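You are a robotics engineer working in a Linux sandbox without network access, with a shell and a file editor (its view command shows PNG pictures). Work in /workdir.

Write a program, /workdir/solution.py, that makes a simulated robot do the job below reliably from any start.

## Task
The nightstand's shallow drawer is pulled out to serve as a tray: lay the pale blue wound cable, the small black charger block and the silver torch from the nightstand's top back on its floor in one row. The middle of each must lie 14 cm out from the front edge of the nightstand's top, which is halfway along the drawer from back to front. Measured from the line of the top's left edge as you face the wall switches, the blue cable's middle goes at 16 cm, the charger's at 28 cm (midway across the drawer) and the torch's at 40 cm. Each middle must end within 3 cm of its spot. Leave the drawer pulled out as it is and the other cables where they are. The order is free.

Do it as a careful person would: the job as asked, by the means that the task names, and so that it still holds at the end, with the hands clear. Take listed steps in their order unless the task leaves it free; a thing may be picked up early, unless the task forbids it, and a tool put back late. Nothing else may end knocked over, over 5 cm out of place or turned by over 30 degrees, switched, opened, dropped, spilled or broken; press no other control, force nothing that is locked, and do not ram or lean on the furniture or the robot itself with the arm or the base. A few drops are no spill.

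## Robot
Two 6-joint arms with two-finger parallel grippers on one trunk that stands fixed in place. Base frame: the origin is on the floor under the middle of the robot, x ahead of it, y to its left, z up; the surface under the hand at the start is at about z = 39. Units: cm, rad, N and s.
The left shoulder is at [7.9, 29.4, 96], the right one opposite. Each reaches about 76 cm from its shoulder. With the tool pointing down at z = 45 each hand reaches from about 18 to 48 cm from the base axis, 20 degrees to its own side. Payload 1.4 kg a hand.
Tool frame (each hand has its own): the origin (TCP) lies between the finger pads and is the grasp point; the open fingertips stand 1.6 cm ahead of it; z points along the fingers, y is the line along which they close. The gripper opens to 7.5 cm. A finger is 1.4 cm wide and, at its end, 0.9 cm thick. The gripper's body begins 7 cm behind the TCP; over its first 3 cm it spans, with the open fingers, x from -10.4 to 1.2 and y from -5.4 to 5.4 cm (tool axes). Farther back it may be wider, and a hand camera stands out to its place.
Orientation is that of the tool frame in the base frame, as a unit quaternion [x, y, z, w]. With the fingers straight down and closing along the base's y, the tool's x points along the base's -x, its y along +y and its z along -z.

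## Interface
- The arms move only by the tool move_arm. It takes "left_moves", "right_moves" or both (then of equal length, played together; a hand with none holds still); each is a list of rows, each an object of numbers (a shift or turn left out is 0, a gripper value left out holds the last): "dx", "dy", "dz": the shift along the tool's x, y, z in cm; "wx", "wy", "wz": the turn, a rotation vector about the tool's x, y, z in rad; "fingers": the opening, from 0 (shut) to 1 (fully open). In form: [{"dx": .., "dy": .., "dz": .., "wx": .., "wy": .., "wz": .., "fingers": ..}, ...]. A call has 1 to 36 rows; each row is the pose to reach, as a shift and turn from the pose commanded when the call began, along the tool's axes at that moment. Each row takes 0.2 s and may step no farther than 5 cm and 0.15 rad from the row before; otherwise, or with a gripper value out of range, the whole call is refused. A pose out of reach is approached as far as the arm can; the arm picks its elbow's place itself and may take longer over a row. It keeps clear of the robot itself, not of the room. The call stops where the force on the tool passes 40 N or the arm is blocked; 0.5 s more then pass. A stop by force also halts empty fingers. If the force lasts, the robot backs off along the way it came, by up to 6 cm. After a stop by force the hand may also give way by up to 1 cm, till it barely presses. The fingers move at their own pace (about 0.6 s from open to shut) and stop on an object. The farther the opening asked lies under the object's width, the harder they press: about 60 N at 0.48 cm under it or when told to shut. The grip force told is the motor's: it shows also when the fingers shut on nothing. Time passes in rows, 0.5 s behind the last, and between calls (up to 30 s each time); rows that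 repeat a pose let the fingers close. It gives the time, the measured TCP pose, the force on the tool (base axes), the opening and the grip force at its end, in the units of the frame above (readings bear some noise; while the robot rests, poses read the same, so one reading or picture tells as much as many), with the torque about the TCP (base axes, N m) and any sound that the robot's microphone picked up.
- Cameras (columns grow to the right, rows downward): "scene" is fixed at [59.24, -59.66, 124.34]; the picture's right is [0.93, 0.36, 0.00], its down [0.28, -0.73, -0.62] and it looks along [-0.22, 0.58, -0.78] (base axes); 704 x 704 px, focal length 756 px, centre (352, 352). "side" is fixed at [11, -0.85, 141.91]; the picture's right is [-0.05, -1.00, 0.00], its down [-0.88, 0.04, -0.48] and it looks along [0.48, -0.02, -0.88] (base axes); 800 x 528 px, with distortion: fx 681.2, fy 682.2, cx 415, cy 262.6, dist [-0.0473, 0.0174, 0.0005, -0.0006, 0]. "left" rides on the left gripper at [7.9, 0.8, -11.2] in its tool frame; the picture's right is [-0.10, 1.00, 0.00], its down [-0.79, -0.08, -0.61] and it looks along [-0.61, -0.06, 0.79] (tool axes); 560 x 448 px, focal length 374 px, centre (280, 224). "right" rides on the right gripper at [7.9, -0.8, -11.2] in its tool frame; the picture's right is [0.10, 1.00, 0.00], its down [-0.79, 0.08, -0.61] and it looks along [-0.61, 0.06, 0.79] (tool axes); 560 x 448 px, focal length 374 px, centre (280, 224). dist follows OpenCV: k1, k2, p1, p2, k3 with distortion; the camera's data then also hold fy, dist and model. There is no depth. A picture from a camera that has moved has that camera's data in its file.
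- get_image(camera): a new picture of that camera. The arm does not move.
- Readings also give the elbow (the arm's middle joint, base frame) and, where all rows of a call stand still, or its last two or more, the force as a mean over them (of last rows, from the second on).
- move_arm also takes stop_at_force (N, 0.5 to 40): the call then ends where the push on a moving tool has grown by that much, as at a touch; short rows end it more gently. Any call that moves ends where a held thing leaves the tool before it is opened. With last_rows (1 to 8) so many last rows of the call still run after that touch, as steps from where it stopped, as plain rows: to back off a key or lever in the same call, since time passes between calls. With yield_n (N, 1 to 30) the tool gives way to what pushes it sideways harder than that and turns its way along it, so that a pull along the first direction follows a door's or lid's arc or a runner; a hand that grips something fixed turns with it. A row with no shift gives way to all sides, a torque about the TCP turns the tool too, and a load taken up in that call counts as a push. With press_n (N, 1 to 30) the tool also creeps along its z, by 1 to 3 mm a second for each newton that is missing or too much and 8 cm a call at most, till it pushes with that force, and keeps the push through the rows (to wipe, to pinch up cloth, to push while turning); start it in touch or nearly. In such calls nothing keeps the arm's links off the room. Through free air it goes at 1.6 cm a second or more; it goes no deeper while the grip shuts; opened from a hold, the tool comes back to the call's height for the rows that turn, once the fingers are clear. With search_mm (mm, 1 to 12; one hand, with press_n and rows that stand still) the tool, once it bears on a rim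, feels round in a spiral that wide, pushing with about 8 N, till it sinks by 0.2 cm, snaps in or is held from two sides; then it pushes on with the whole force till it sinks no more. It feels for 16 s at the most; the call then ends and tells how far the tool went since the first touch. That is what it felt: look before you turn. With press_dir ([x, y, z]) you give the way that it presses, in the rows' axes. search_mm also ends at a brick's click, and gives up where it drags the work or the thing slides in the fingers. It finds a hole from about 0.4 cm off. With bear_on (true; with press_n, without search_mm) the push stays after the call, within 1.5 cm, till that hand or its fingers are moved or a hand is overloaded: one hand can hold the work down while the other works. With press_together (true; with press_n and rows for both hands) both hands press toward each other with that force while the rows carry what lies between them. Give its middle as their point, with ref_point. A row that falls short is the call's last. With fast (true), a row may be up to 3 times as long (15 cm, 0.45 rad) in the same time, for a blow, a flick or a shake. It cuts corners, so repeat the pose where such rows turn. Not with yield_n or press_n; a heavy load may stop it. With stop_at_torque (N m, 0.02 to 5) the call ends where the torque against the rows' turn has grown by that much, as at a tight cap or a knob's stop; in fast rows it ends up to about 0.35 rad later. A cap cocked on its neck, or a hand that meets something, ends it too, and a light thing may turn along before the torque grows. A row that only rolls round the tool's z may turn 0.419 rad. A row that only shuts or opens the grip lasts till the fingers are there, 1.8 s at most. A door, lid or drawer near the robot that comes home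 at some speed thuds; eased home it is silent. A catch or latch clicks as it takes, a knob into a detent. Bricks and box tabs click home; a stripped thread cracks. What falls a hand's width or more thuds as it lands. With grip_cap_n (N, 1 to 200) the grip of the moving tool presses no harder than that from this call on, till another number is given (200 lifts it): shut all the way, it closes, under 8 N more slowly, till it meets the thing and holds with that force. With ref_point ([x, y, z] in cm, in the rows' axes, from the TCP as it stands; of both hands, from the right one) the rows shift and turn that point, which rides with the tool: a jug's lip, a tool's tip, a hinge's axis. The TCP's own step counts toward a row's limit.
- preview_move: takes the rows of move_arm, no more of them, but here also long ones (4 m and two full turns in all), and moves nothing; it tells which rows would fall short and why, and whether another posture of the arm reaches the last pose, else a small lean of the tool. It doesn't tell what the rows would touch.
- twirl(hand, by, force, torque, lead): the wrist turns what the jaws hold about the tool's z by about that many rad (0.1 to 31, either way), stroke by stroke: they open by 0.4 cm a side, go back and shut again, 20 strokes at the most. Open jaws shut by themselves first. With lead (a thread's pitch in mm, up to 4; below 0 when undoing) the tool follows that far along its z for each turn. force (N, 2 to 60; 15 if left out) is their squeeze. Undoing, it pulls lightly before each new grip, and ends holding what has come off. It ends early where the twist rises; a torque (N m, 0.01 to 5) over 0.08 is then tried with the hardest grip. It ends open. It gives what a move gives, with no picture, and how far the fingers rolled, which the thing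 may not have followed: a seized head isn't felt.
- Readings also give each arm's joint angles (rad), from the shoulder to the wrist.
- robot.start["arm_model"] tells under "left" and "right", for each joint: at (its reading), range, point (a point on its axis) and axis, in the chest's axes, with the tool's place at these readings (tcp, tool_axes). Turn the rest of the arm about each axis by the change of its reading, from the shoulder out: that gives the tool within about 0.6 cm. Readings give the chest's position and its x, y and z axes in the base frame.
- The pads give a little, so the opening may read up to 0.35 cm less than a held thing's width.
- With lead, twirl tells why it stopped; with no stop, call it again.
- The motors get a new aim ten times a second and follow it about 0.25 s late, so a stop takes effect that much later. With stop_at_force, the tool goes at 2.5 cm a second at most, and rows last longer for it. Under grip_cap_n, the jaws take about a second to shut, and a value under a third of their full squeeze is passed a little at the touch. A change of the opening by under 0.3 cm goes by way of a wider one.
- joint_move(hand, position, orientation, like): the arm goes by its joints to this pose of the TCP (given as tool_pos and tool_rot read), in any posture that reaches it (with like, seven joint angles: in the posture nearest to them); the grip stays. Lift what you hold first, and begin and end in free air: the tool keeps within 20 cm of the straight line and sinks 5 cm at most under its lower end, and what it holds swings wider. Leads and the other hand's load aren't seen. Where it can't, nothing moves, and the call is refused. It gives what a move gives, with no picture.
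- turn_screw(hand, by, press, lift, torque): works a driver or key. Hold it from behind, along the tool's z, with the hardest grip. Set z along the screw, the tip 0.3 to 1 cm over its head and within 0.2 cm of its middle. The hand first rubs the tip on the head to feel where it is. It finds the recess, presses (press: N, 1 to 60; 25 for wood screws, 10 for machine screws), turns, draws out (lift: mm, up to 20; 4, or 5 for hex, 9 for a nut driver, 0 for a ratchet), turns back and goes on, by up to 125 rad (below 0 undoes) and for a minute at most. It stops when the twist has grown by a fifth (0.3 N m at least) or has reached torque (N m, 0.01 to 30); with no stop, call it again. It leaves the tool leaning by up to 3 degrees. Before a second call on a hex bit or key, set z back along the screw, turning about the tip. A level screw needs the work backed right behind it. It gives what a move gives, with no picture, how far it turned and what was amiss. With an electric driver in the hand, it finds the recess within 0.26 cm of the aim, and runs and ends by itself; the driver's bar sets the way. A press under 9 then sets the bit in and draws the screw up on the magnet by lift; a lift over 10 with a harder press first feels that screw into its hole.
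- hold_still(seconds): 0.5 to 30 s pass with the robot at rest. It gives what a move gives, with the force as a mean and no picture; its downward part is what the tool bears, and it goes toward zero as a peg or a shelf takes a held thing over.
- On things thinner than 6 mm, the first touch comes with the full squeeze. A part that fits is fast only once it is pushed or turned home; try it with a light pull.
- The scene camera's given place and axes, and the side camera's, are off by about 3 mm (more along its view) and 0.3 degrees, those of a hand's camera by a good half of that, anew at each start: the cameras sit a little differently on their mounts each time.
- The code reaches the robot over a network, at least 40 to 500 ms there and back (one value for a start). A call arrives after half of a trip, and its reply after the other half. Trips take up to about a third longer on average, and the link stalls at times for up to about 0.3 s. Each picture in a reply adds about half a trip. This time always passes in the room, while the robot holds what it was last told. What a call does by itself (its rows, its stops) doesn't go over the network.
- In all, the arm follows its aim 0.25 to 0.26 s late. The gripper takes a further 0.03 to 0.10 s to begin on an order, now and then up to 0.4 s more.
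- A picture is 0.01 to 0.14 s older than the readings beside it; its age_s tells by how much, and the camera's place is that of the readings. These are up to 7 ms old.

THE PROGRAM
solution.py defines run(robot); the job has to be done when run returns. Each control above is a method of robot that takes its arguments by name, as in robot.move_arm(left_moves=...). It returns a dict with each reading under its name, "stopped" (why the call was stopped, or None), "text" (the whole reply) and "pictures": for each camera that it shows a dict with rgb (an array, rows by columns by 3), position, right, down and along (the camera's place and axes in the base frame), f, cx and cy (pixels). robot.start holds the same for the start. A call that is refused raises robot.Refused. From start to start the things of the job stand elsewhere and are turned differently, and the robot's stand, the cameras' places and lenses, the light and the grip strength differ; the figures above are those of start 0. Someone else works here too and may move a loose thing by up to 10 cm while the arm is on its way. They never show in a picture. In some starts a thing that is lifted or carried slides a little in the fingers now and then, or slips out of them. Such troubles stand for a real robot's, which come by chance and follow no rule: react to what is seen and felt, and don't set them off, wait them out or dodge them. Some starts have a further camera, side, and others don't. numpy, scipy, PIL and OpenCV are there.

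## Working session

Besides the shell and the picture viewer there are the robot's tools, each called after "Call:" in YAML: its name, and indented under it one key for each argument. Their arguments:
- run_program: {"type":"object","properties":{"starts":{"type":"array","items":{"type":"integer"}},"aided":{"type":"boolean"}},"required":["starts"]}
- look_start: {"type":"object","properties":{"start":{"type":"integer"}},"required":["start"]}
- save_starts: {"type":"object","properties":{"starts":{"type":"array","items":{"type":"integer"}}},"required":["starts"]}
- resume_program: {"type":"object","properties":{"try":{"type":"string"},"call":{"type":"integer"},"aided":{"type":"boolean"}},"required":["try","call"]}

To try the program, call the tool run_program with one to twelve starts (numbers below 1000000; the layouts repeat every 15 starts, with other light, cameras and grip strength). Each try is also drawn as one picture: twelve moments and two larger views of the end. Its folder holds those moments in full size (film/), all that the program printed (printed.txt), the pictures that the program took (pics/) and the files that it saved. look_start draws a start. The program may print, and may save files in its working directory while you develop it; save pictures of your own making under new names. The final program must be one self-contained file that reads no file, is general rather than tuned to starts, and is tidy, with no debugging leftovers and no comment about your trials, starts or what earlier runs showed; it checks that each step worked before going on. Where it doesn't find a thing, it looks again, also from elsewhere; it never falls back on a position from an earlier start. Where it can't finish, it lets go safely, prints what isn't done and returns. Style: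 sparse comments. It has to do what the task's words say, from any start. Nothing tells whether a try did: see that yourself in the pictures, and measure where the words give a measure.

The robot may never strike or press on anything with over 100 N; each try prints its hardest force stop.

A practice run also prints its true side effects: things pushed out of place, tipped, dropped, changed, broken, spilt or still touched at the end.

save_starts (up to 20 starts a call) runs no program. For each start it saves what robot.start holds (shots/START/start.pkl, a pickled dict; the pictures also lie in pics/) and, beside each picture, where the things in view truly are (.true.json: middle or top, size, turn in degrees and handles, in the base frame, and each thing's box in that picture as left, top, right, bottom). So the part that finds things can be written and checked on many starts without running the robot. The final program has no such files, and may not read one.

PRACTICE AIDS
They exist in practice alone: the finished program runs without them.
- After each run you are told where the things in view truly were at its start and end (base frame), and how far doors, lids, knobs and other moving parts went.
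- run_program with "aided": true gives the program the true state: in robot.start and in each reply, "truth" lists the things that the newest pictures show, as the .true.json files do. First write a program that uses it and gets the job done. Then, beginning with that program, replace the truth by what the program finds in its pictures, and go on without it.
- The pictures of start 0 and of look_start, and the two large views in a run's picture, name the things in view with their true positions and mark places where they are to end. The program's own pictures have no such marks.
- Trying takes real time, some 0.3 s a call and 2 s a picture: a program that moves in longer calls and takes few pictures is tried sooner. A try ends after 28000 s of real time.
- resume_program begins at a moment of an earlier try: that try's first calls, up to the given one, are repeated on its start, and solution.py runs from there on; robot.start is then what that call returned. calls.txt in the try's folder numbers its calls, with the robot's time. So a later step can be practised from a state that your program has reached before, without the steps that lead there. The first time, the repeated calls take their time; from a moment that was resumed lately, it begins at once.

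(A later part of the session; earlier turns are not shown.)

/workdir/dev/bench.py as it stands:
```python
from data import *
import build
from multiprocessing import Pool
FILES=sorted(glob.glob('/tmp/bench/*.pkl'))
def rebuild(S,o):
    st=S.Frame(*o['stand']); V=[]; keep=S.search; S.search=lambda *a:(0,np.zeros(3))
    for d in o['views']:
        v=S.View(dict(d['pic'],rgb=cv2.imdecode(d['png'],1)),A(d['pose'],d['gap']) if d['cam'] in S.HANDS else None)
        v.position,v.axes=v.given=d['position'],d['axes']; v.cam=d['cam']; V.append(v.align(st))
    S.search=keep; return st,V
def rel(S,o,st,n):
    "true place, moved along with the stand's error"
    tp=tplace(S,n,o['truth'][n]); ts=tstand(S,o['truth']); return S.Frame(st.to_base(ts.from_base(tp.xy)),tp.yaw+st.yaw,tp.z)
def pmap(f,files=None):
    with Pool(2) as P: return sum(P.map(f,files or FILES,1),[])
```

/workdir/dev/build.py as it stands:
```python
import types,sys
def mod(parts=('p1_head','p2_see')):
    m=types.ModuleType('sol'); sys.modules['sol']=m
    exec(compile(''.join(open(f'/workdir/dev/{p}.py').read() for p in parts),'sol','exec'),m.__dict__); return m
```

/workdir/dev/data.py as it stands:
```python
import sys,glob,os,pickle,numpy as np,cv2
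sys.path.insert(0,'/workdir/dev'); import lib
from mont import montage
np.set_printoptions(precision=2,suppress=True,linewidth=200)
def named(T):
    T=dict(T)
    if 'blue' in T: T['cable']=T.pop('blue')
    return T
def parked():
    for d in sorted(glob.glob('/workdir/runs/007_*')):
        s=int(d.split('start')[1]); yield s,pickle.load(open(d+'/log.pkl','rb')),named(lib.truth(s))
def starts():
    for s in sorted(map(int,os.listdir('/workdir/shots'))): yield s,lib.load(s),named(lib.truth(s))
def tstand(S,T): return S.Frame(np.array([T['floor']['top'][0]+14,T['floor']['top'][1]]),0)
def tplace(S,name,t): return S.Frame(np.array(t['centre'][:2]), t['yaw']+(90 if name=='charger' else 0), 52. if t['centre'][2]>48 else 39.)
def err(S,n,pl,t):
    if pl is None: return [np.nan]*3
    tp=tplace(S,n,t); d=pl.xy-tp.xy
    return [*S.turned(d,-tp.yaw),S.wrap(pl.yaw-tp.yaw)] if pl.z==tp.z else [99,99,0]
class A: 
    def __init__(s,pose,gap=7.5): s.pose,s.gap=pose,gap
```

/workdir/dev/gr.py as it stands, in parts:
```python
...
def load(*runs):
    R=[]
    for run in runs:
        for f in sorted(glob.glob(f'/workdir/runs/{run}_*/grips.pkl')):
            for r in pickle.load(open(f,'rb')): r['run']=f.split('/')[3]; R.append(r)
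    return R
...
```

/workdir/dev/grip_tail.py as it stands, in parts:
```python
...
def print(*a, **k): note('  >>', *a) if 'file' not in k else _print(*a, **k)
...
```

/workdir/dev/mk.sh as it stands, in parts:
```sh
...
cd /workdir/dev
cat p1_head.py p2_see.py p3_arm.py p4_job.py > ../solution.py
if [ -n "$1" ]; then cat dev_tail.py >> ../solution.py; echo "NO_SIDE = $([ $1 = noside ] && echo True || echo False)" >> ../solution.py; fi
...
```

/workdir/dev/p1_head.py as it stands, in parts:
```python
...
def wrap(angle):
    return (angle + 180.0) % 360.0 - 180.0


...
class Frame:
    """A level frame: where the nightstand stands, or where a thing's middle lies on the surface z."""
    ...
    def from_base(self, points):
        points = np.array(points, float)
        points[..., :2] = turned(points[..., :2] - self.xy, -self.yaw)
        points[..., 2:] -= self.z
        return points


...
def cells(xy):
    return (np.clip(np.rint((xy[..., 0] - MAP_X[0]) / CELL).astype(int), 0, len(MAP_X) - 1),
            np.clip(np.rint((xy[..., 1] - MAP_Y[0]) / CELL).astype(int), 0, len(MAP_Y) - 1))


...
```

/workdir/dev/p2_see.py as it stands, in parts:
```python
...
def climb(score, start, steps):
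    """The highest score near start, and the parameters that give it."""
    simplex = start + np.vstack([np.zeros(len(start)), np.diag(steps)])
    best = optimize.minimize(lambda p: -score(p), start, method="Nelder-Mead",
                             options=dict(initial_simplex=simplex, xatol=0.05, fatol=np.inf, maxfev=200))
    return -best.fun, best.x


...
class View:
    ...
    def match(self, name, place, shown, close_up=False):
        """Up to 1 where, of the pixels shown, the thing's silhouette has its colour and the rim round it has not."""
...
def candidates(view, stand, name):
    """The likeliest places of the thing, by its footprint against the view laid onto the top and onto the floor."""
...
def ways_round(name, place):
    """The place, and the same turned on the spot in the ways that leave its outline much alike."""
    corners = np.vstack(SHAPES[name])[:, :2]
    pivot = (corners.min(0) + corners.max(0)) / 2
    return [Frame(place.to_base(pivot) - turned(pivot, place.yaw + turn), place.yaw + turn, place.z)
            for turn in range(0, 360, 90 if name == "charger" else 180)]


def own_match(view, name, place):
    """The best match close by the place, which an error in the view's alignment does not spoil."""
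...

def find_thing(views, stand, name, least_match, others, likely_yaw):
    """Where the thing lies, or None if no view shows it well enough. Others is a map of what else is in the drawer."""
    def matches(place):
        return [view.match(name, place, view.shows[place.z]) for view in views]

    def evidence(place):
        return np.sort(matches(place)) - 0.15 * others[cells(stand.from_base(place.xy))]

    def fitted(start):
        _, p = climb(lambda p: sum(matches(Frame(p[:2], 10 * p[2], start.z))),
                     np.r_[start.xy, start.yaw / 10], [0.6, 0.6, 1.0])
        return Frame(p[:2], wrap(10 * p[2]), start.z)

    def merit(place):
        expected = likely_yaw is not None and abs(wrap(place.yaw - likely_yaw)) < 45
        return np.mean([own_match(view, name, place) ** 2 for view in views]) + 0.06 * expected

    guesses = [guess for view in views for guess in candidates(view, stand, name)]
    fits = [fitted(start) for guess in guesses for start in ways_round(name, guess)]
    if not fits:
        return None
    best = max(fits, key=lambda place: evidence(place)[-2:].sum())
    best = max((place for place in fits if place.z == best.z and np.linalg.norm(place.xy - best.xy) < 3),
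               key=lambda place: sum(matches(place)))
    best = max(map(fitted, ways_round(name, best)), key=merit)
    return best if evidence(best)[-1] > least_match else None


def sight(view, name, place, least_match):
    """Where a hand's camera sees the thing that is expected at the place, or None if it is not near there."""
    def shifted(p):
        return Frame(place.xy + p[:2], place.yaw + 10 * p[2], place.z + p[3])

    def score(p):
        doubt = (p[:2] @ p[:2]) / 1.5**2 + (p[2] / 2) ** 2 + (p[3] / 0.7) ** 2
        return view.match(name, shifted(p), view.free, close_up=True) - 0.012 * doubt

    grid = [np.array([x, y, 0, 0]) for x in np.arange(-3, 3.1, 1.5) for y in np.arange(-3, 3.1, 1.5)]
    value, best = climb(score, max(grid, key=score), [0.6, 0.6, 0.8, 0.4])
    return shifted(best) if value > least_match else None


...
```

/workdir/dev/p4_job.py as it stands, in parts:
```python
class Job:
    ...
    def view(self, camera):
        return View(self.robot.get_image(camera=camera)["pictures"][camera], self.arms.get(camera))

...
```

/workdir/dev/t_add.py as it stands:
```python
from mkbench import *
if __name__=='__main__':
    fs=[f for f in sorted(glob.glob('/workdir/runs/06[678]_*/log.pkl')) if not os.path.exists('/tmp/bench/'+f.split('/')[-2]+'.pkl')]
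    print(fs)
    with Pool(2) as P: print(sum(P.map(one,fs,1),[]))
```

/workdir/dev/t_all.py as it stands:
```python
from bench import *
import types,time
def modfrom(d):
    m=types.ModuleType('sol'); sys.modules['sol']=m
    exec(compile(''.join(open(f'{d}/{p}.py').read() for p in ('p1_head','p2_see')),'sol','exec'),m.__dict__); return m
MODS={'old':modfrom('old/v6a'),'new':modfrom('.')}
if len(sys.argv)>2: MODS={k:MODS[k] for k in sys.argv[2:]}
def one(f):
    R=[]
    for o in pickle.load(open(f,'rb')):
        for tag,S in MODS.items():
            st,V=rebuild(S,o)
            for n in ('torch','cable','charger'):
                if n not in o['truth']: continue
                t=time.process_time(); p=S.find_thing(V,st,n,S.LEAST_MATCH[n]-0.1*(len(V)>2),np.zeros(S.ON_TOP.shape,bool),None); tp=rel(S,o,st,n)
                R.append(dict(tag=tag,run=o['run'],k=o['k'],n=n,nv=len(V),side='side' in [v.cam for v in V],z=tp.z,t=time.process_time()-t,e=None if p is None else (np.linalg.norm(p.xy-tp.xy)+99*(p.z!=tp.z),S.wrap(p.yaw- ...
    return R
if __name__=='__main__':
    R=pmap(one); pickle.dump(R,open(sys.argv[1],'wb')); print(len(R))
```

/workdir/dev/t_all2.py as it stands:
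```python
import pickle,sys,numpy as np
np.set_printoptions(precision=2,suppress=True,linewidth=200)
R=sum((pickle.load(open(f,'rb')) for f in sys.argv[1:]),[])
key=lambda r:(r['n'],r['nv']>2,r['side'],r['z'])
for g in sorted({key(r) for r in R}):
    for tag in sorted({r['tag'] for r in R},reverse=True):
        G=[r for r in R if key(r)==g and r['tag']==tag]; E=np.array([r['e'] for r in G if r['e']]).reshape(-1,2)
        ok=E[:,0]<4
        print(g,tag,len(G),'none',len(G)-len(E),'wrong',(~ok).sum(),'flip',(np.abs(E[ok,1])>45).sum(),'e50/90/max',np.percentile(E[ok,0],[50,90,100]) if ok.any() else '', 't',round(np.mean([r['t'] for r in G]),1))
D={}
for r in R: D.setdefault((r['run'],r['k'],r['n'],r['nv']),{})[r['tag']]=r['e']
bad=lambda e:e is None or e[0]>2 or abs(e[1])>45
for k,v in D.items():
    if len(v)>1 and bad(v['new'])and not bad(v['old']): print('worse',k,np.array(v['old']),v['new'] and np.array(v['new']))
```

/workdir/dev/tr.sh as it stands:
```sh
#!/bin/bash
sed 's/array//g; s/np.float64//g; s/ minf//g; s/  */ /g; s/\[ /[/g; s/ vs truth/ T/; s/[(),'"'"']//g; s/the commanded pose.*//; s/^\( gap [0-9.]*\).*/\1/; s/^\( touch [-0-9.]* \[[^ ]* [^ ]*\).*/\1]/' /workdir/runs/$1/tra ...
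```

Call:
run_program:
  starts: [135010,61210,61200,3001,61203]
  aided: true

```text
start 135010: the program ran to its end; ended at 607 s after 289 calls; force stops 0; side effects: none; picture: runs/069_start135010/film.png
truly, at the start (base frame, cm): charger middle [56.7, 7.0, 53.1], turned -90.0 degrees; nightstand drawer top [38.0, 0.0, 39.0], turned -90.0 degrees; torch middle [69.7, -26.1, 54.2], turned 0.0 degrees; wound cable middle [57.4, 19.6, 52.9], turned -10.0 degrees; wound cable middle [60.4, -7.1, 53.4], turned -139.0 degrees; small plug middle [61.8, 0.3, 52.3], turned 123.0 degrees; nightstand drawer middle [40.0, 0.0, 41.9], slid to 30.0 (shut 0.0, open 30.0); wound cable middle [46.8, -17.9, 40.1], turned -90.0 degrees; handset middle [36.4, -57.7, 60.6], turned -90.0 degrees
truly, at the end (base frame, cm): charger middle [38.1, 0.3, 40.1], turned -138.0 degrees; nightstand drawer top [38.5, 0.0, 39.0], turned -90.0 degrees; torch middle [38.4, -11.0, 41.2], turned 28.0 degrees; wound cable middle [38.6, 11.8, 39.9], turned 19.0 degrees; handset cord middle [12.2, -63.3, 55.9]; star key middle [32.3, -63.4, 58.5], slid to -0.0 (shut 0.0, open 0.2); zero key middle [32.3, -65.6, 58.5], slid to -0.0 (shut 0.0, open 0.2); hash key middle [32.3, -67.8, 58.5], slid to -0.0 (shut 0.0, open 0.2); seven key middle [34.7, -63.4, 58.5], slid to -0.0 (shut 0.0, open 0.2); eight key middle [34.7, -65.6, 58.5], slid to -0.0 (shut 0.0, open 0.2); nine key middle [34.7, -67.8, 58.5], slid to -0.0 (shut 0.0, open 0.2); handset middle [36.4, -57.7, 60.6], turned -90.0 degrees; four key middle [37.1, -63.4, 58.5], slid to -0.0 (shut 0.0, open 0.2); five key middle [37.1, -65.6, 58.5], slid to -0.0 (shut 0.0, open 0.2); six key middle [37.1, -67.8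, 58.5], slid to -0.0 (shut 0.0, open 0.2)
truly, parts that move: nightstand drawer slides from 0 (shut) to 300 (open) mm: 300 at the start, 294.5 to 300 on the way, 294.6 at the end; star key slides from 0 (shut) to 2 (open) mm: -0 at the start, -0 to -0 on the way, -0 at the end; zero key slides from 0 (shut) to 2 (open) mm: -0 at the start, -0 to -0 on the way, -0 at the end; hash key slides from 0 (shut) to 2 (open) mm: -0 at the start, -0 to -0 on the way, -0 at the end; seven key slides from 0 (shut) to 2 (open) mm: -0 at the start, -0 to -0 on the way, -0 at the end; eight key slides from 0 (shut) to 2 (open) mm: -0 at the start, -0 to -0 on the way, -0 at the end; nine key slides from 0 (shut) to 2 (open) mm: -0 at the start, -0 to -0 on the way, -0 at the end; four key slides from 0 (shut) to 2 (open) mm: -0 at the start, -0 to -0 on the way, -0 at the end
The torch does not lie as the survey showed.
Done: the torch lies 0.6 cm from its spot.
Done: the cable lies 1.3 cm from its spot.
Done: the charger lies 0.3 cm from its spot.

start 61210: the program ran to its end; ended at 527 s after 253 calls; force stops 0; side effects: none; picture: runs/069_start61210/film.png
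truly, at the start (base frame, cm): charger middle [56.7, 7.0, 53.1], turned -90.0 degrees; nightstand drawer top [38.0, 0.1, 39.0], turned -90.0 degrees; torch middle [69.7, -26.1, 54.2], turned 0.0 degrees; wound cable middle [57.4, 19.6, 52.9], turned -10.0 degrees; wound cable middle [60.4, -7.1, 53.4], turned -139.0 degrees; small plug middle [61.8, 0.4, 52.3], turned 123.0 degrees; wound cable middle [46.8, -17.9, 40.1], turned -90.0 degrees; nightstand drawer middle [40.0, 0.1, 41.9], slid to 30.0 (shut 0.0, open 30.0); wide plug middle [73.3, -13.2, 52.4], turned -171.0 degrees; handset middle [36.4, -57.7, 60.6], turned -90.0 degrees
truly, at the end (base frame, cm): charger middle [37.6, 1.1, 40.1], turned -140.0 degrees; nightstand drawer top [38.0, 0.1, 39.0], turned -90.0 degrees; torch middle [37.8, -10.3, 41.0], turned -63.0 degrees; wound cable middle [37.9, 12.8, 39.9], turned 40.0 degrees; handset cord middle [12.2, -63.3, 55.9]; star key middle [32.3, -63.4, 58.5], slid to -0.0 (shut 0.0, open 0.2); zero key middle [32.3, -65.6, 58.5], slid to -0.0 (shut 0.0, open 0.2); hash key middle [32.3, -67.8, 58.5], slid to -0.0 (shut 0.0, open 0.2); seven key middle [34.7, -63.4, 58.5], slid to -0.0 (shut 0.0, open 0.2); eight key middle [34.7, -65.6, 58.5], slid to -0.0 (shut 0.0, open 0.2); nine key middle [34.7, -67.8, 58.5], slid to -0.0 (shut 0.0, open 0.2); handset middle [36.4, -57.7, 60.6], turned -90.0 degrees; four key middle [37.1, -63.4, 58.5], slid to -0.0 (shut 0.0, open 0.2); five key middle [37.1, -65.6, 58.5], slid to -0.0 (shut 0.0, open 0.2)
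truly, parts that move: nightstand drawer slides from 0 (shut) to 300 (open) mm: 300 at the start, 300 to 300 on the way, 300 at the end; star key slides from 0 (shut) to 2 (open) mm: -0 at the start, -0 to -0 on the way, -0 at the end; zero key slides from 0 (shut) to 2 (open) mm: -0 at the start, -0 to -0 on the way, -0 at the end; hash key slides from 0 (shut) to 2 (open) mm: -0 at the start, -0 to -0 on the way, -0 at the end; seven key slides from 0 (shut) to 2 (open) mm: -0 at the start, -0 to -0 on the way, -0 at the end; eight key slides from 0 (shut) to 2 (open) mm: -0 at the start, -0 to -0 on the way, -0 at the end; nine key slides from 0 (shut) to 2 (open) mm: -0 at the start, -0 to -0 on the way, -0 at the end; four key slides from 0 (shut) to 2 (open) mm: -0 at the start, -0 to -0 on the way, -0 at the end
Done: the torch lies 1.1 cm from its spot.
Done: the cable lies 0.5 cm from its spot.
Done: the charger lies 0.5 cm from its spot.

start 61200: the program ran to its end; ended at 506 s after 258 calls; force stops 0; side effects: none; picture: runs/069_start61200/film.png
truly, at the start (base frame, cm): charger middle [51.7, 2.0, 53.1], turned -90.0 degrees; nightstand drawer top [33.0, -5.0, 39.0], turned -90.0 degrees; torch middle [64.0, -24.7, 54.2], turned 0.0 degrees; wound cable middle [53.5, 9.7, 52.9], turned -86.0 degrees; wound cable middle [55.4, -12.1, 53.4], turned -139.0 degrees; small plug middle [56.8, -4.6, 52.3], turned 123.0 degrees; wound cable middle [41.8, -22.9, 40.1], turned -90.0 degrees; wide plug middle [68.3, -18.2, 52.4], turned -171.0 degrees; nightstand drawer middle [35.0, -5.0, 41.9], slid to 30.0 (shut 0.0, open 30.0); handset middle [31.4, -62.7, 60.6], turned -90.0 degrees; telephone line middle [61.9, -52.9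, 54.4]; nightstand drawer ring middle [15.8, -5.0, 43.5], turned to 0.0 degrees (shut 0.0, open 100.0)
truly, at the end (base frame, cm): charger middle [33.5, -4.3, 40.1], turned -169.0 degrees; nightstand drawer top [33.1, -5.0, 39.0], turned -90.0 degrees; torch middle [32.9, -17.3, 41.2], turned 24.0 degrees; wound cable middle [33.9, 6.7, 39.9], turned 41.0 degrees; handset cord middle [7.2, -68.3, 55.9]; star key middle [27.3, -68.4, 58.5], slid to -0.0 (shut 0.0, open 0.2); zero key middle [27.3, -70.6, 58.5], slid to -0.0 (shut 0.0, open 0.2); hash key middle [27.3, -72.8, 58.5], slid to -0.0 (shut 0.0, open 0.2); handset middle [31.4, -62.7, 60.6], turned -90.0 degrees; seven key middle [29.7, -68.4, 58.5], slid to -0.0 (shut 0.0, open 0.2); eight key middle [29.7, -70.6, 58.5], slid to -0.0 (shut 0.0, open 0.2); nine key middle [29.7, -72.8, 58.5], slid to -0.0 (shut 0.0, open 0.2); four key middle [32.1, -68.4, 58.5], slid to -0.0 (shut 0.0, open 0.2); five key middle [32.1, -70.6, 58.5], slid to -0.0 (shut 0.0, open 0.2); telephone middle [31.5, -67.5, 57.1], turned -90.0 degrees; six key middle [32.1, -72.8, 58.5], slid to -0.0 (shut 0.0, open 0.2)
truly, parts that move: nightstand drawer slides from 0 (shut) to 300 (open) mm: 300 at the start, 299.4 to 300 on the way, 299.4 at the end; nightstand drawer ring turns from 0 (shut) to 100 (open) degrees: 0 at the start, 0 to 0 on the way, 0 at the end; star key slides from 0 (shut) to 2 (open) mm: -0 at the start, -0 to -0 on the way, -0 at the end; zero key slides from 0 (shut) to 2 (open) mm: -0 at the start, -0 to -0 on the way, -0 at the end; hash key slides from 0 (shut) to 2 (open) mm: -0 at the start, -0 to -0 on the way, -0 at the end; seven key slides from 0 (shut) to 2 (open) mm: -0 at the start, -0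 to -0 on the way, -0 at the end; eight key slides from 0 (shut) to 2 (open) mm: -0 at the start, -0 to -0 on the way, -0 at the end; nine key slides from 0 (shut) to 2 (open) mm: -0 at the start, -0 to -0 on the way, -0 at the end
Done: the torch lies 0.1 cm from its spot.
Done: the cable lies 0.9 cm from its spot.
Done: the charger lies 1.5 cm from its spot.

start 3001: the program ran to its end; ended at 485 s after 257 calls; force stops 0; side effects: none; picture: runs/069_start3001/film.png
truly, at the start (base frame, cm): charger middle [51.7, 7.0, 53.1], turned -90.0 degrees; nightstand drawer top [33.0, 0.1, 39.0], turned -90.0 degrees; torch middle [63.4, -23.1, 54.2], turned 0.0 degrees; wound cable middle [50.1, 16.4, 52.9], turned 13.0 degrees; wound cable middle [55.4, -7.1, 53.4], turned -139.0 degrees; small plug middle [56.8, 0.4, 52.3], turned 123.0 degrees; wide plug middle [68.3, -13.2, 52.4], turned -171.0 degrees; wound cable middle [41.8, -17.9, 40.1], turned -90.0 degrees; nightstand drawer middle [35.0, 0.1, 41.9], slid to 30.0 (shut 0.0, open 30.0); telephone line middle [61.9, -47.9, 54.4]; handset middle [31.4, -57.7, 60.6], turned -90.0 degrees
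truly, at the end (base frame, cm): charger middle [33.7, 0.6, 40.1], turned -140.0 degrees; nightstand drawer top [33.0, 0.1, 39.0], turned -90.0 degrees; torch middle [32.5, -11.3, 41.2], turned 24.0 degrees; wound cable middle [33.4, 11.9, 39.9], turned 9.0 degrees; handset cord middle [7.2, -63.3, 55.9]; star key middle [27.3, -63.4, 58.5], slid to -0.0 (shut 0.0, open 0.2); zero key middle [27.3, -65.6, 58.5], slid to -0.0 (shut 0.0, open 0.2); hash key middle [27.3, -67.8, 58.5], slid to -0.0 (shut 0.0, open 0.2); seven key middle [29.7, -63.4, 58.5], slid to -0.0 (shut 0.0, open 0.2); eight key middle [29.7, -65.6, 58.5], slid to -0.0 (shut 0.0, open 0.2); handset middle [31.4, -57.7, 60.6], turned -90.0 degrees; nine key middle [29.7, -67.8, 58.5], slid to -0.0 (shut 0.0, open 0.2); four key middle [32.1, -63.4, 58.5], slid to -0.0 (shut 0.0, open 0.2); five key middle [32.1, -65.6, 58.5], slid to -0.0 (shut 0.0, open 0.2); six key middle [32.1, -67.8, 58.5], slid to -0.0 (shut 0.0, open 0.2); telephone middle [31.5, -62.5, 57.1], turned -90.0 degrees
truly, parts that move: nightstand drawer slides from 0 (shut) to 300 (open) mm: 300 at the start, 300 to 300 on the way, 300 at the end; star key slides from 0 (shut) to 2 (open) mm: -0 at the start, -0 to -0 on the way, -0 at the end; zero key slides from 0 (shut) to 2 (open) mm: -0 at the start, -0 to -0 on the way, -0 at the end; hash key slides from 0 (shut) to 2 (open) mm: -0 at the start, -0 to -0 on the way, -0 at the end; seven key slides from 0 (shut) to 2 (open) mm: -0 at the start, -0 to -0 on the way, -0 at the end; eight key slides from 0 (shut) to 2 (open) mm: -0 at the start, -0 to -0 on the way, -0 at the end; nine key slides from 0 (shut) to 2 (open) mm: -0 at the start, -0 to -0 on the way, -0 at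 the end; four key slides from 0 (shut) to 2 (open) mm: -0 at the start, -0 to -0 on the way, -0 at the end
Done: the torch lies 0.7 cm from its spot.
Done: the cable lies 0.4 cm from its spot.
Done: the charger lies 1.2 cm from its spot.

start 61203: the program ran to its end; ended at 536 s after 257 calls; force stops 0; side effects: none; picture: runs/069_start61203/film.png
truly, at the start (base frame, cm): charger middle [51.7, 7.0, 53.1], turned -90.0 degrees; nightstand drawer top [33.0, 0.0, 39.0], turned -90.0 degrees; torch middle [69.7, -25.2, 54.2], turned 0.0 degrees; wound cable middle [50.9, 16.3, 52.9], turned 28.0 degrees; wound cable middle [55.4, -7.1, 53.4], turned -139.0 degrees; small plug middle [56.8, 0.4, 52.3], turned 123.0 degrees; nightstand drawer middle [35.0, 0.0, 41.9], slid to 30.0 (shut 0.0, open 30.0); wound cable middle [41.8, -17.9, 40.1], turned -90.0 degrees; wide plug middle [68.3, -13.2, 52.4], turned -171.0 degrees
truly, at the end (base frame, cm): charger middle [33.3, 0.3, 40.1], turned -134.0 degrees; nightstand drawer top [33.1, 0.0, 39.0], turned -90.0 degrees; torch middle [33.1, -11.5, 41.2], turned 31.0 degrees; wound cable middle [33.1, 11.8, 39.9], turned 6.0 degrees; handset cord middle [7.2, -63.3, 55.9]; star key middle [27.3, -63.4, 58.5], slid to -0.0 (shut 0.0, open 0.2); zero key middle [27.3, -65.6, 58.5], slid to -0.0 (shut 0.0, open 0.2); hash key middle [27.3, -67.8, 58.5], slid to -0.0 (shut 0.0, open 0.2); seven key middle [29.7, -63.4, 58.5], slid to -0.0 (shut 0.0, open 0.2); eight key middle [29.7, -65.6, 58.5], slid to -0.0 (shut 0.0, open 0.2); handset middle [31.4, -57.7, 60.6], turned -90.0 degrees; nine key middle [29.7, -67.8, 58.5], slid to -0.0 (shut 0.0, open 0.2); four key middle [32.1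, -63.4, 58.5], slid to -0.0 (shut 0.0, open 0.2); five key middle [32.1, -65.6, 58.5], slid to -0.0 (shut 0.0, open 0.2); six key middle [32.1, -67.8, 58.5], slid to -0.0 (shut 0.0, open 0.2); telephone middle [31.5, -62.5, 57.1], turned -90.0 degrees
truly, parts that move: nightstand drawer slides from 0 (shut) to 300 (open) mm: 300 at the start, 299.1 to 300 on the way, 299.3 at the end; star key slides from 0 (shut) to 2 (open) mm: -0 at the start, -0 to -0 on the way, -0 at the end; zero key slides from 0 (shut) to 2 (open) mm: -0 at the start, -0 to -0 on the way, -0 at the end; hash key slides from 0 (shut) to 2 (open) mm: -0 at the start, -0 to -0 on the way, -0 at the end; seven key slides from 0 (shut) to 2 (open) mm: -0 at the start, -0 to -0 on the way, -0 at the end; eight key slides from 0 (shut) to 2 (open) mm: -0 at the start, -0 to -0 on the way, -0 at the end; nine key slides from 0 (shut) to 2 (open) mm: -0 at the start, -0 to -0 on the way, -0 at the end; four key slides from 0 (shut) to 2 (open) mm: -0 at the start, -0 to -0 on the way, -0 at the end
Done: the torch lies 0.2 cm from its spot.
Done: the cable lies 0.6 cm from its spot.
Done: the charger lies 0.2 cm from its spot.
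```

```bash
cd /workdir/dev; ./tr.sh 069_start135010 | cut -c1-400; ./tr.sh 066_start135010 | cut -c1-400
```

```text
#7 surveyT torch [63.7 -4.3]-138 e22.6/-138 cable [57.9 20.8]-10 e1.3/0 charg [57. 8.]-2 e1.0/-2 D [38.0 0.0 39.0]
 plan torch r [62.9 -5.1 54.2 42.1 44.  -7. ] 6.6 [37.6 -5.7 41.2 62.1] 24
 plan cable l [56.4 21.4 54.  2.4 20.  0. ] 7.5 [36.8 12.5 41.  52.4] 3
 plan charger l [56.  8.  54.  -1.7 28.  0. ] 6.8 [37.5 2.1 41.  -51.7] 3 #8 sight None T None;
 >> The torch does not lie as the survey showed.
#15 surveyT torch [70.4 -25.2]1 e1.2/1 cable [57.8 20.8]-11 e1.3/-1 charg [57. 8.]1 e1.1/1 D [38.0 0.0 39.0]
 plan torch r [66.8 -25.2 54.2 0.8 44.  7. ] 6.6 [36.6 -5.5 41.2 50.8] 18
 plan cable l [56.3 21.5 54.  0.8 20.  0. ] 7.5 [36.8 12.5 41.  50.8] 3
 plan charger l [56.  8.  54.  1.1 28.  0. ] 6.8 [37.5 2.1 41.  -48.9] 3 #16 sight [-0.5 -1. ] 0 0.8 T [0.2 -0.1] 1; #17 sight [-0.2 0. ] 1 0.7 T [0.1 -0.1] 2; touch -0.89 [0.2 0.]; gap 2.86; carry 2.86 z 54; carry 2.86 z 59; carry 2.86 z 61; carry 2.86 z 44; touch -0.25 [-0.1 0.]; gap 6.58;
#24 surveyT torch [39.4 -4.2]51 m6.6 e0.9/-1 cable [57.2 20.9]-11 e1.3/-1 charg [56.6 8.1]4 e1.1/4 D [38.5 0.0 39.0]
 plan torch r [38.6 -5.2 41.  50.9 12.  0. ] 6.6 [37.  -11.4 41.  30.9] 7
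 plan cable l [55.9 21.5 54.  1.4 16.  0. ] 7.5 [36.9 12.6 41.  51.4] 2
 plan charger l [55.5 8.  54.  3.9 28.  0. ] 6.8 [37.4 2.8 41.  -46.1] 4 #25 sight [0.1 0.1] 4 0.2 T [1.  0.5] 3; #26 sight [1.1 0.1] 2 -0.3 T [2.1 0.6] 5; touch 0.07 [0.1 0.1]; gap 2.9; carry 2.9 z 44; carry 2.9 z 46; touch -0.01 [0.3 0.2]; gap 6.63;
#33 surveyT torch [38.6 -10.3]28 m0.6 e0.7/0 cable [57.4 20.4]-13 e0.8/-3 charg [56.5 7.9]-0 e1.0/-0 D [38.5 0.0 39.0]
 plan cable l [56.  21.1 54.  -0.8 16.  0. ] 7.5 [36.8 12.6 41.  49.2] 2
 plan charger l [55.5 8.  54.  -0.4 28.  0. ] 6.8 [37.5 2.1 41.  -50.4] 3 #34 sight [-0.7 -0.3] 3 0.0 T [-0.8 0.5] 0; #35 sight [0.1 -0.3] -1 -0.2 T [-0.7 0.3] 0; touch -0.57 [0.1 0.]; gap 2.72; carry 2.72 z 56; carry 2.72 z 60; carry 2.72 z 61; carry 2.69 z 45; touch -0.32 [-0. 0.]; gap 7.45;
#42 surveyT torch [38.9 -10.8]31 m0.8 e0.6/3 cable [38. 11.9]21 m1.5 e0.6/2 charg [56.7 8. ]3 e1.0/3 D [38.5 0.0 39.0]
 plan charger l [55.6 8.  54.  3.4 28.  0. ] 6.8 [37.4 2.1 41.  -46.6] 3 #43 sight [-1.  -0.5] -4 0.1 T [-1.  0.5] 0; #44 sight [1.  -0.1] 1 -0.7 T [0.1 0.4] 1; touch -0.65 [0.1 -0.]; gap 3.51; carry 3.51 z 56; carry 3.51 z 60; carry 3.51 z 60; carry 3.51 z 45; touch -0.61 [-0. -0.]; gap 6.83;
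#51 surveyT torch [38.8 -10.8]31 m0.6 e0.4/3 cable [37.8 12.1]24 m1.3 e0.8/5 charg [38.4 1.1]-48 m0.3 e0.8/-0 D [38.5 0.0 39.0]
 >> Done: the torch lies 0.6 cm from its spot.
 >> Done: the cable lies 1.3 cm from its spot.
 >> Done: the charger lies 0.3 cm from its spot.


#5 surveyT torch [69.9 -25.1]1 e1.0/1 cable [58.1 20.7]-15 e1.3/-5 charg [57. 7.9]-2 e1.0/-2 D [38.0 0.0 39.0]
 plan torch r [66.3 -25.1 54.2 0.7 44.  7. ] 6.6 [36.6 -5.5 41.2 50.7] 17
 plan cable l [56.7 21.5 54.  -3.4 20.  0. ] 7.5 [36.8 12.6 41.  46.6] 3
 plan charger l [56.  8.  54.  -1.8 28.  0. ] 6.8 [37.6 2.1 41.  -51.8] 3 #6 sight [0.1 -1.2] 1 0.8 T [0.3 -0.2] 2; #7 sight [0.3 0.2] 0 0.6 T [0.6 0. ] 2; touch -0.99 [0.1 0.]; gap 2.85; carry 2.85 z 54; carry 2.85 z 58; carry 2.83 z 61; carry 2.83 z 44; touch -0.22 [-0. -0.1]; gap 6.58;
#12 surveyT torch [39.9 -3.7]52 m7.2 e1.1/1 cable [57.4 20.9]-14 e1.3/-4 charg [56.7 8.1]1 e1.1/1 D [38.7 0.0 39.0]
 plan torch r [38.5 -5.6 41.  51.9 12.  0. ] 6.6 [37.  -12.  41.  31.9] 8
 plan cable l [56.1 21.7 54.  -2.3 16.  0. ] 7.5 [36.8 12.6 41.  47.7] 2
 plan charger l [55.7 8.1 54.  0.8 28.  0. ] 6.8 [37.  2.9 41.  -59.2] 5 #13 sight None T None;
 >> The torch does not lie as the survey showed.
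#18 surveyT torch [32.4 -5. ]61 m8.2 e1.2/1 cable [57.7 20.9]-15 e1.4/-5 charg [56.8 8. ]-1 e1.0/-1 D [38.7 0.0 39.0]
 plan torch r [31.3 -7.  40.9 60.6 0.  0. ] 6.6 [35.4 -10.8 40.9 20.6] 5
 plan cable l [56.3 21.7 54.  -3.2 20.  0. ] 7.5 [36.8 12.6 41.  46.8] 3
 plan charger l [55.7 8.  54.  -0.8 28.  0. ] 6.8 [37.5 8.1 41.  -50.8] 9 #19 sight [0.4 0.1] 4 -0.3 T [1.5 0.4] 5; #20 sight [0.2 0.2] 0 -0.3 T [1.7 0.6] 4; touch 0.06 [0.1 0.2]; gap 2.93; carry 2.93 z 44; carry 2.93 z 47; touch -0.01 [-0. 0.1]; gap 6.62;
#25 surveyT torch [37.6 -9.6]19 m1.2 e1.0/0 cable [57.4 21. ]-13 e1.4/-3 charg [56.7 8.2]-0 e1.2/-0 D [38.7 0.0 39.0]
 plan cable l [56.  21.7 54.  -1.4 16.  0. ] 7.5 [36.8 12.6 41.  48.6] 2
 plan charger l [55.6 8.2 54.  -0.3 28.  0. ] 6.8 [37.5 2.1 41.  -50.3] 3 #26 sight [-0.5 -0.8] 3 -0.3 T [-0.6 0.6] -1; #27 sight [-0.1 -0.3] 0 -0.2 T [-0.6 0.3] -1; touch -0.58 [0.1 -0.]; gap 3.07; carry 3.07 z 56; carry 3.04 z 60; carry 3.04 z 60; carry 3.04 z 45; touch -0.25 [-0.2 0.2]; gap 7.47;
#32 surveyT torch [37.7 -9.7]20 m1.1 e0.9/1 cable [37.8 12.4]34 m0.9 e1.0/0 charg [56.8 8. ]-1 e1.0/-1 D [38.7 0.0 39.0]
 plan charger l [55.7 8.1 54.  -0.8 28.  0. ] 6.8 [37.5 2.1 41.  -50.8] 3 #33 sight [-0.5 -0.6] 1 -0.5 T [-0.4 0.4] 0; #34 sight [0.3 -0.1] 0 -0.5 T [-0.1 0.3] 0; touch -0.7 [0.3 -0.1]; gap 3.52; carry 3.52 z 56; carry 3.52 z 60; carry 3.52 z 60; carry 3.52 z 45; touch -0.57 [0.1 -0.1]; gap 6.75;
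#39 surveyT torch [37.7 -10.7]20 m0.5 e0.2/1 cable [37.3 11.4]36 m2.1 e0.7/2 charg [38. 0.6]-41 m0.7 e0.5/11 D [38.6 0.0 39.0]
 plan cable l [36.3 11.1 40.9 39.5 0.  0. ] 7.5 [37.2 13.4 40.9 19.5] 2 #40 sight [0.2 0.4] -4 0.2 T [-0.5 0.8] -1; #41 sight [0.2 -0.1] 1 -0.1 T [-0.3 0.6] 0; touch -0.1 [0.4 -0.1]; gap 3.1; carry 3.09 z 44; carry 3.09 z 47; touch -0.06 [-0.1 0.1]; gap 7.48;
#46 surveyT torch [37.6 -11. ]20 m0.7 e0.4/1 cable [38. 12.4]6 m0.9 e0.7/-4 charg [38.3 0.7]-49 m0.6 e0.7/3 D [38.6 0.0 39.0]
 >> Done: the torch lies 0.7 cm from its spot.
 >> Done: the cable lies 0.9 cm from its spot.
 >> Done: the charger lies 0.6 cm from its spot.
```

View /workdir/runs/069_start135010/film.png

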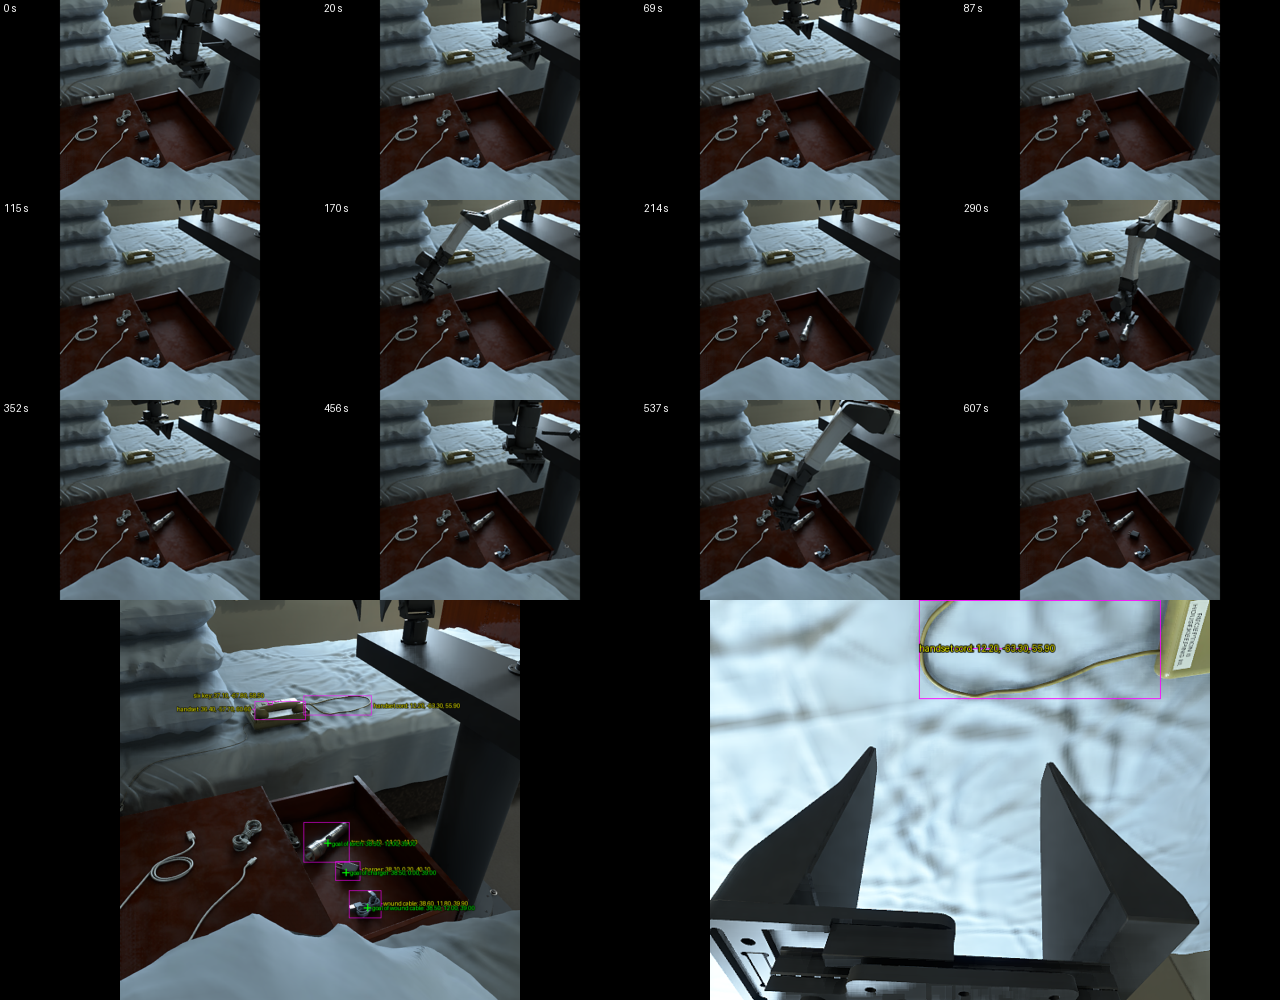

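```bash
cd /workdir/dev; sed -i "s/06\[678\]_/06[89]_/" t_add.py; rm /tmp/bench/068_start135010.pkl; timeout 500 python t_add.py >/dev/null; cat > t_bun.py <<'E'
from bench import *
S=build.mod()
def own(v,n,pl,shown):
    return S.climb(lambda p:v.match(n,S.Frame(pl.xy+p[:2],pl.yaw+10*p[2],pl.z),shown)-p**2@(.02,.02,.05),np.zeros(3),[.5,.5,.4])[0]
def one(f):
    R=[]
    for o in pickle.load(open(f,'rb')):
        if o['truth']['torch']['centre'][2]<48 or len(o['views'])<3: continue
        st,V=rebuild(S,o); n='torch'; tp=rel(S,o,st,n); ms=lambda p:np.array([v.match(n,p,v.shows[p.z]) for v in V])
        def fitted(s):
            _,q=S.climb(lambda q: ms(S.Frame(q[:2],10*q[2],s.z)).sum(),np.r_[s.xy,s.yaw/10],[.6,.6,1.]); return S.Frame(q[:2],10*q[2],s.z)
        fits=[fitted(s) for v in V for g in S.candidates(v,st,n) for s in S.ways_round(n,g)]
        top=lambda p:np.sort(ms(p))[-2:].sum()
        good=max([p for p in fits if np.linalg.norm(p.xy-tp.xy)<3 and p.z==tp.z],key=top,default=tp); bad=max([p for p in fits if np.linalg.norm(p.xy-tp.xy)>5],key=top,default=None)
        if bad: R.append((o['run'],o['k'],len(V),*[np.array([f(good),f(bad)]) for f in (ms,lambda p:[own(v,n,p,v.shows[p.z]) for v in V],lambda p:[own(v,n,p,v.free) for v in V])]))
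    return R
if __name__=='__main__':
    R=pmap(one); pickle.dump(R,open('/tmp/bun.pkl','wb'))
    for r in R: print(*r[:3],*[np.sort(m,1)[:,-2:].sum(1) for m in r[3:]])
E
(timeout 3000 python t_bun.py > /tmp/bun.out 2>&1 &)
```

```text
(no output)
```

```bash
for i in $(seq 57); do [ -s /tmp/bun.out ] && break; sleep 10; done; cat /tmp/bun.out
```

```text
019_start30 0 5 [1.76 1.07] [1.79 1.09] [1.79 0.96]
019_start30 1 5 [1.72 1.04] [1.81 1.07] [1.81 0.95]
019_start32 0 5 [1.68 0.97] [1.79 0.98] [1.78 0.76]
019_start36 0 5 [1.63 1.1 ] [1.69 1.12] [1.57 1.  ]
053_start50015 0 5 [1.69 1.01] [1.78 1.02] [1.77 0.77]
053_start50017 0 5 [1.7 1. ] [1.76 1.03] [1.76 0.87]
053_start50020 0 5 [1.41 1.05] [1.49 1.1 ] [1.52 0.99]
053_start50022 0 5 [1.7  1.03] [1.76 1.07] [1.76 0.87]
053_start50022 1 5 [1.72 1.07] [1.73 1.13] [1.73 1.13]
053_start50024 0 5 [1.68 1.24] [1.76 1.25] [1.76 0.98]
066_start135000 0 5 [1.66 1.  ] [1.81 1.03] [1.81 0.91]
066_start135001 0 5 [1.7  1.19] [1.79 1.21] [1.79 1.07]
066_start135002 0 5 [1.74 0.91] [1.77 0.98] [1.77 0.77]
066_start135006 0 5 [1.33 1.09] [1.43 1.18] [1.19 1.07]
066_start135006 2 5 [0.97 1.07] [1.26 1.2 ] [1.3  1.08]
066_start135010 0 5 [1.4  0.97] [1.44 1.02] [1.42 0.96]
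066_start135014 0 5 [1.68 1.19] [1.77 1.22] [1.76 0.96]
067_start1008 0 7 [1.67 1.24] [1.72 1.24] [1.72 1.13]
067_start135006 0 7 [1.51 1.07] [1.75 1.21] [1.72 1.11]
067_start2012 0 7 [1.69 1.13] [1.8  1.17] [1.73 1.17]
067_start2016 0 7 [1.35 1.12] [1.46 1.14] [1.19 1.02]
067_start50020 0 7 [1.72 1.16] [1.79 1.2 ] [1.79 1.12]
067_start61210 0 7 [1.5  1.22] [1.73 1.23] [1.75 1.23]
067_start61211 0 7 [1.55 1.14] [1.82 1.2 ] [1.71 1.12]
067_start731005 0 7 [1.32 1.06] [1.62 1.22] [1.61 1.1 ]
067_start90003 0 7 [1.57 1.08] [1.7  1.17] [1.7  1.17]
067_start90006 0 7 [1.41 1.17] [1.62 1.2 ] [1.34 1.07]
068_start135006 0 7 [1.53 1.06] [1.76 1.19] [1.73 1.12]
068_start135010 0 7 [1.4  1.06] [1.67 1.16] [1.67 1.07]
068_start135010 1 7 [1.22 1.11] [1.45 1.25] [1.48 1.25]
068_start2016 0 7 [1.31 1.12] [1.47 1.13] [1.18 1.03]
068_start2016 1 7 [1.68 1.14] [1.79 1.15] [1.79 1.05]
068_start61211 0 7 [1.71 1.19] [1.83 1.21] [1.73 1.13]
068_start731005 0 7 [1.38 1.04] [1.69 1.22] [1.69 1.11]
068_start90006 0 7 [1.41 1.2 ] [1.61 1.23] [1.31 1.09]
069_start135010 0 7 [1.11 1.24] [1.72 1.27] [1.72 1.27]
069_start3001 0 7 [1.46 1.15] [1.81 1.16] [1.71 1.02]
069_start61200 0 7 [1.66 1.02] [1.76 1.1 ] [1.76 0.98]
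069_start61203 0 7 [1.59 1.13] [1.72 1.16] [1.72 1.03]
069_start61210 0 7 [1.45 1.18] [1.73 1.22] [1.76 1.22]
```

```bash
cd /workdir/dev; mkdir -p old/v6b; cp p?_*.py old/v6b/; python - <<'E'
s=open('p2_see.py').read()
old=s[s.index('def find_thing'):s.index('def sight(')]
new='''def find_thing(views, stand, name, least_match, others, likely_yaw):
    """Where the thing lies, or None if no view shows it well enough. Others is a map of what else is in the drawer."""
    def matches(place):
        return [view.match(name, place, view.shows[place.z]) for view in views]

    def own_matches(place):
        return np.sort([own_match(view, name, place) for view in views])

    def doubt(place):
        return 0.15 * others[cells(stand.from_base(place.xy))]

    def fitted(start):
        _, p = climb(lambda p: sum(matches(Frame(p[:2], 10 * p[2], start.z))),
                     np.r_[start.xy, start.yaw / 10], [0.6, 0.6, 1.0])
        return Frame(p[:2], wrap(10 * p[2]), start.z)

    def merit(place):
        expected = likely_yaw is not None and abs(wrap(place.yaw - likely_yaw)) < 45
        return np.mean(own_matches(place) ** 2) + 0.06 * expected

    guesses = [guess for view in views for guess in candidates(view, stand, name)]
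    fits = sorted((fitted(start) for guess in guesses for start in ways_round(name, guess)),
                  key=lambda place: -sum(matches(place)))
    places = [place for i, place in enumerate(fits)
              if not any(place.z == better.z and np.linalg.norm(place.xy - better.xy) < 3 for better in fits[:i])]
    if not places:
        return None
    best = max(places, key=lambda place: (own_matches(place) - doubt(place))[-2:].sum())
    best = max(map(fitted, ways_round(name, best)), key=merit)
    return best if max(matches(best)) - doubt(best) > least_match else None


'''
open('p2_see.py','w').write(s.replace(old,new))
E
cp /tmp/all.pkl /tmp/all_1.pkl; python - <<'E'
import pickle
R=pickle.load(open('/tmp/all_1.pkl','rb')); pickle.dump([r for r in R if r['tag']=='old'],open('/tmp/all_old.pkl','wb'))
E
rm /tmp/all.out; (timeout 9000 python t_all.py /tmp/all_new.pkl new > /tmp/all.out 2>&1 &) ; sleep 575
```

```text
(no output)
```

```bash
for i in $(seq 57); do [ -s /tmp/all.out ] && break; sleep 10; done; cat /tmp/all.out
```

```text
(no output)
```

```bash
for i in $(seq 57); do [ -s /tmp/all.out ] && break; sleep 10; done; cat /tmp/all.out
```

```text
(no output)
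```

```bash
for i in $(seq 57); do [ -s /tmp/all.out ] && break; sleep 10; done; cat /tmp/all.out
```

```text
1758
```

```bash
cd /workdir/dev; for i in $(seq 57); do [ -s /tmp/all.out ] && break; sleep 10; done; cat /tmp/all.out; [ -s /tmp/all.out ] && python t_all2.py /tmp/all_old.pkl /tmp/all_new.pkl
```

```text
1758
('cable', False, False, 52.0) old 6 none 0 wrong 0 flip 2 e50/90/max [0.38 1.58 1.65] t 0.2
('cable', False, False, 52.0) new 6 none 0 wrong 0 flip 0 e50/90/max [0.28 0.54 0.58] t 0.3
('cable', False, True, 39.0) old 35 none 4 wrong 0 flip 5 e50/90/max [0.32 1.1  1.29] t 0.5
('cable', False, True, 39.0) new 35 none 5 wrong 0 flip 4 e50/90/max [0.33 1.14 1.29] t 0.7
('cable', False, True, 52.0) old 312 none 0 wrong 0 flip 0 e50/90/max [0.19 0.32 0.45] t 0.5
('cable', False, True, 52.0) new 312 none 0 wrong 0 flip 0 e50/90/max [0.19 0.32 0.45] t 0.7
('cable', True, False, 39.0) old 53 none 0 wrong 0 flip 6 e50/90/max [0.39 1.56 1.83] t 1.7
('cable', True, False, 39.0) new 72 none 0 wrong 0 flip 3 e50/90/max [0.44 1.46 1.81] t 1.9
('cable', True, False, 52.0) old 86 none 0 wrong 0 flip 0 e50/90/max [0.34 0.6  0.84] t 2.4
('cable', True, False, 52.0) new 126 none 0 wrong 0 flip 0 e50/90/max [0.37 0.62 0.79] t 2.7
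('cable', True, True, 39.0) old 27 none 0 wrong 0 flip 5 e50/90/max [0.42 1.46 1.53] t 2.5
('cable', True, True, 39.0) new 27 none 0 wrong 0 flip 3 e50/90/max [0.97 1.45 1.53] t 2.4
('cable', True, True, 52.0) old 8 none 0 wrong 0 flip 0 e50/90/max [0.23 0.36 0.49] t 3.1
('cable', True, True, 52.0) new 8 none 0 wrong 0 flip 0 e50/90/max [0.23 0.36 0.49] t 3.5
('charger', False, False, 52.0) old 6 none 0 wrong 0 flip 0 e50/90/max [0.39 0.45 0.46] t 0.3
('charger', False, False, 52.0) new 6 none 0 wrong 0 flip 0 e50/90/max [0.41 0.45 0.46] t 0.5
('charger', False, True, 39.0) old 27 none 1 wrong 0 flip 5 e50/90/max [0.32 1.4  1.59] t 0.9
('charger', False, True, 39.0) new 27 none 1 wrong 0 flip 4 e50/90/max [0.3  1.39 1.44] t 1.0
('charger', False, True, 52.0) old 320 none 0 wrong 0 flip 0 e50/90/max [0.22 0.35 0.5 ] t 0.8
('charger', False, True, 52.0) new 320 none 0 wrong 0 flip 1 e50/90/max [0.23 0.35 1.32] t 1.1
('charger', True, False, 39.0) old 51 none 2 wrong 1 flip 1 e50/90/max [0.31 0.71 1.07] t 3.4
('charger', True, False, 39.0) new 66 none 2 wrong 0 flip 2 e50/90/max [0.31 0.73 1.08] t 3.6
('charger', True, False, 52.0) old 88 none 0 wrong 0 flip 1 e50/90/max [0.34 0.66 1.11] t 4.5
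('charger', True, False, 52.0) new 132 none 0 wrong 0 flip 0 e50/90/max [0.34 0.66 0.86] t 4.8
('charger', True, True, 39.0) old 24 none 1 wrong 1 flip 2 e50/90/max [0.31 0.62 0.74] t 5.6
('charger', True, True, 39.0) new 24 none 1 wrong 1 flip 2 e50/90/max [0.31 0.64 1.83] t 4.8
('charger', True, True, 52.0) old 11 none 0 wrong 0 flip 0 e50/90/max [0.36 0.42 0.47] t 5.3
('charger', True, True, 52.0) new 11 none 0 wrong 0 flip 0 e50/90/max [0.36 0.42 0.47] t 6.3
('torch', False, False, 39.0) old 2 none 0 wrong 0 flip 0 e50/90/max [0.54 0.65 0.68] t 0.2
('torch', False, False, 39.0) new 2 none 0 wrong 0 flip 0 e50/90/max [0.54 0.65 0.68] t 0.4
('torch', False, False, 52.0) old 4 none 0 wrong 0 flip 0 e50/90/max [0.48 0.78 0.9 ] t 0.3
('torch', False, False, 52.0) new 4 none 0 wrong 0 flip 0 e50/90/max [0.6  0.82 0.92] t 0.4
('torch', False, True, 39.0) old 226 none 2 wrong 0 flip 0 e50/90/max [0.2  0.37 1.38] t 0.6
('torch', False, True, 39.0) new 226 none 0 wrong 0 flip 0 e50/90/max [0.19 0.41 1.46] t 0.7
('torch', False, True, 52.0) old 121 none 0 wrong 0 flip 1 e50/90/max [0.2  0.35 0.64] t 0.6
('torch', False, True, 52.0) new 121 none 0 wrong 0 flip 0 e50/90/max [0.19 0.36 0.67] t 0.7
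('torch', True, False, 39.0) old 112 none 0 wrong 0 flip 1 e50/90/max [0.33 0.8  1.75] t 3.0
('torch', True, False, 39.0) new 158 none 0 wrong 0 flip 0 e50/90/max [0.35 0.83 1.75] t 3.1
('torch', True, False, 52.0) old 27 none 0 wrong 1 flip 2 e50/90/max [0.36 0.9  1.28] t 3.9
('torch', True, False, 52.0) new 40 none 0 wrong 3 flip 0 e50/90/max [0.39 0.74 1.28] t 3.6
('torch', True, True, 39.0) old 35 none 0 wrong 0 flip 1 e50/90/max [0.23 0.39 0.44] t 4.1
('torch', True, True, 39.0) new 35 none 0 wrong 0 flip 0 e50/90/max [0.23 0.38 0.44] t 3.6
worse ('015_start21', 0, 'charger', 2) [ 0.35 11.11] [   1.32 -169.14]
```

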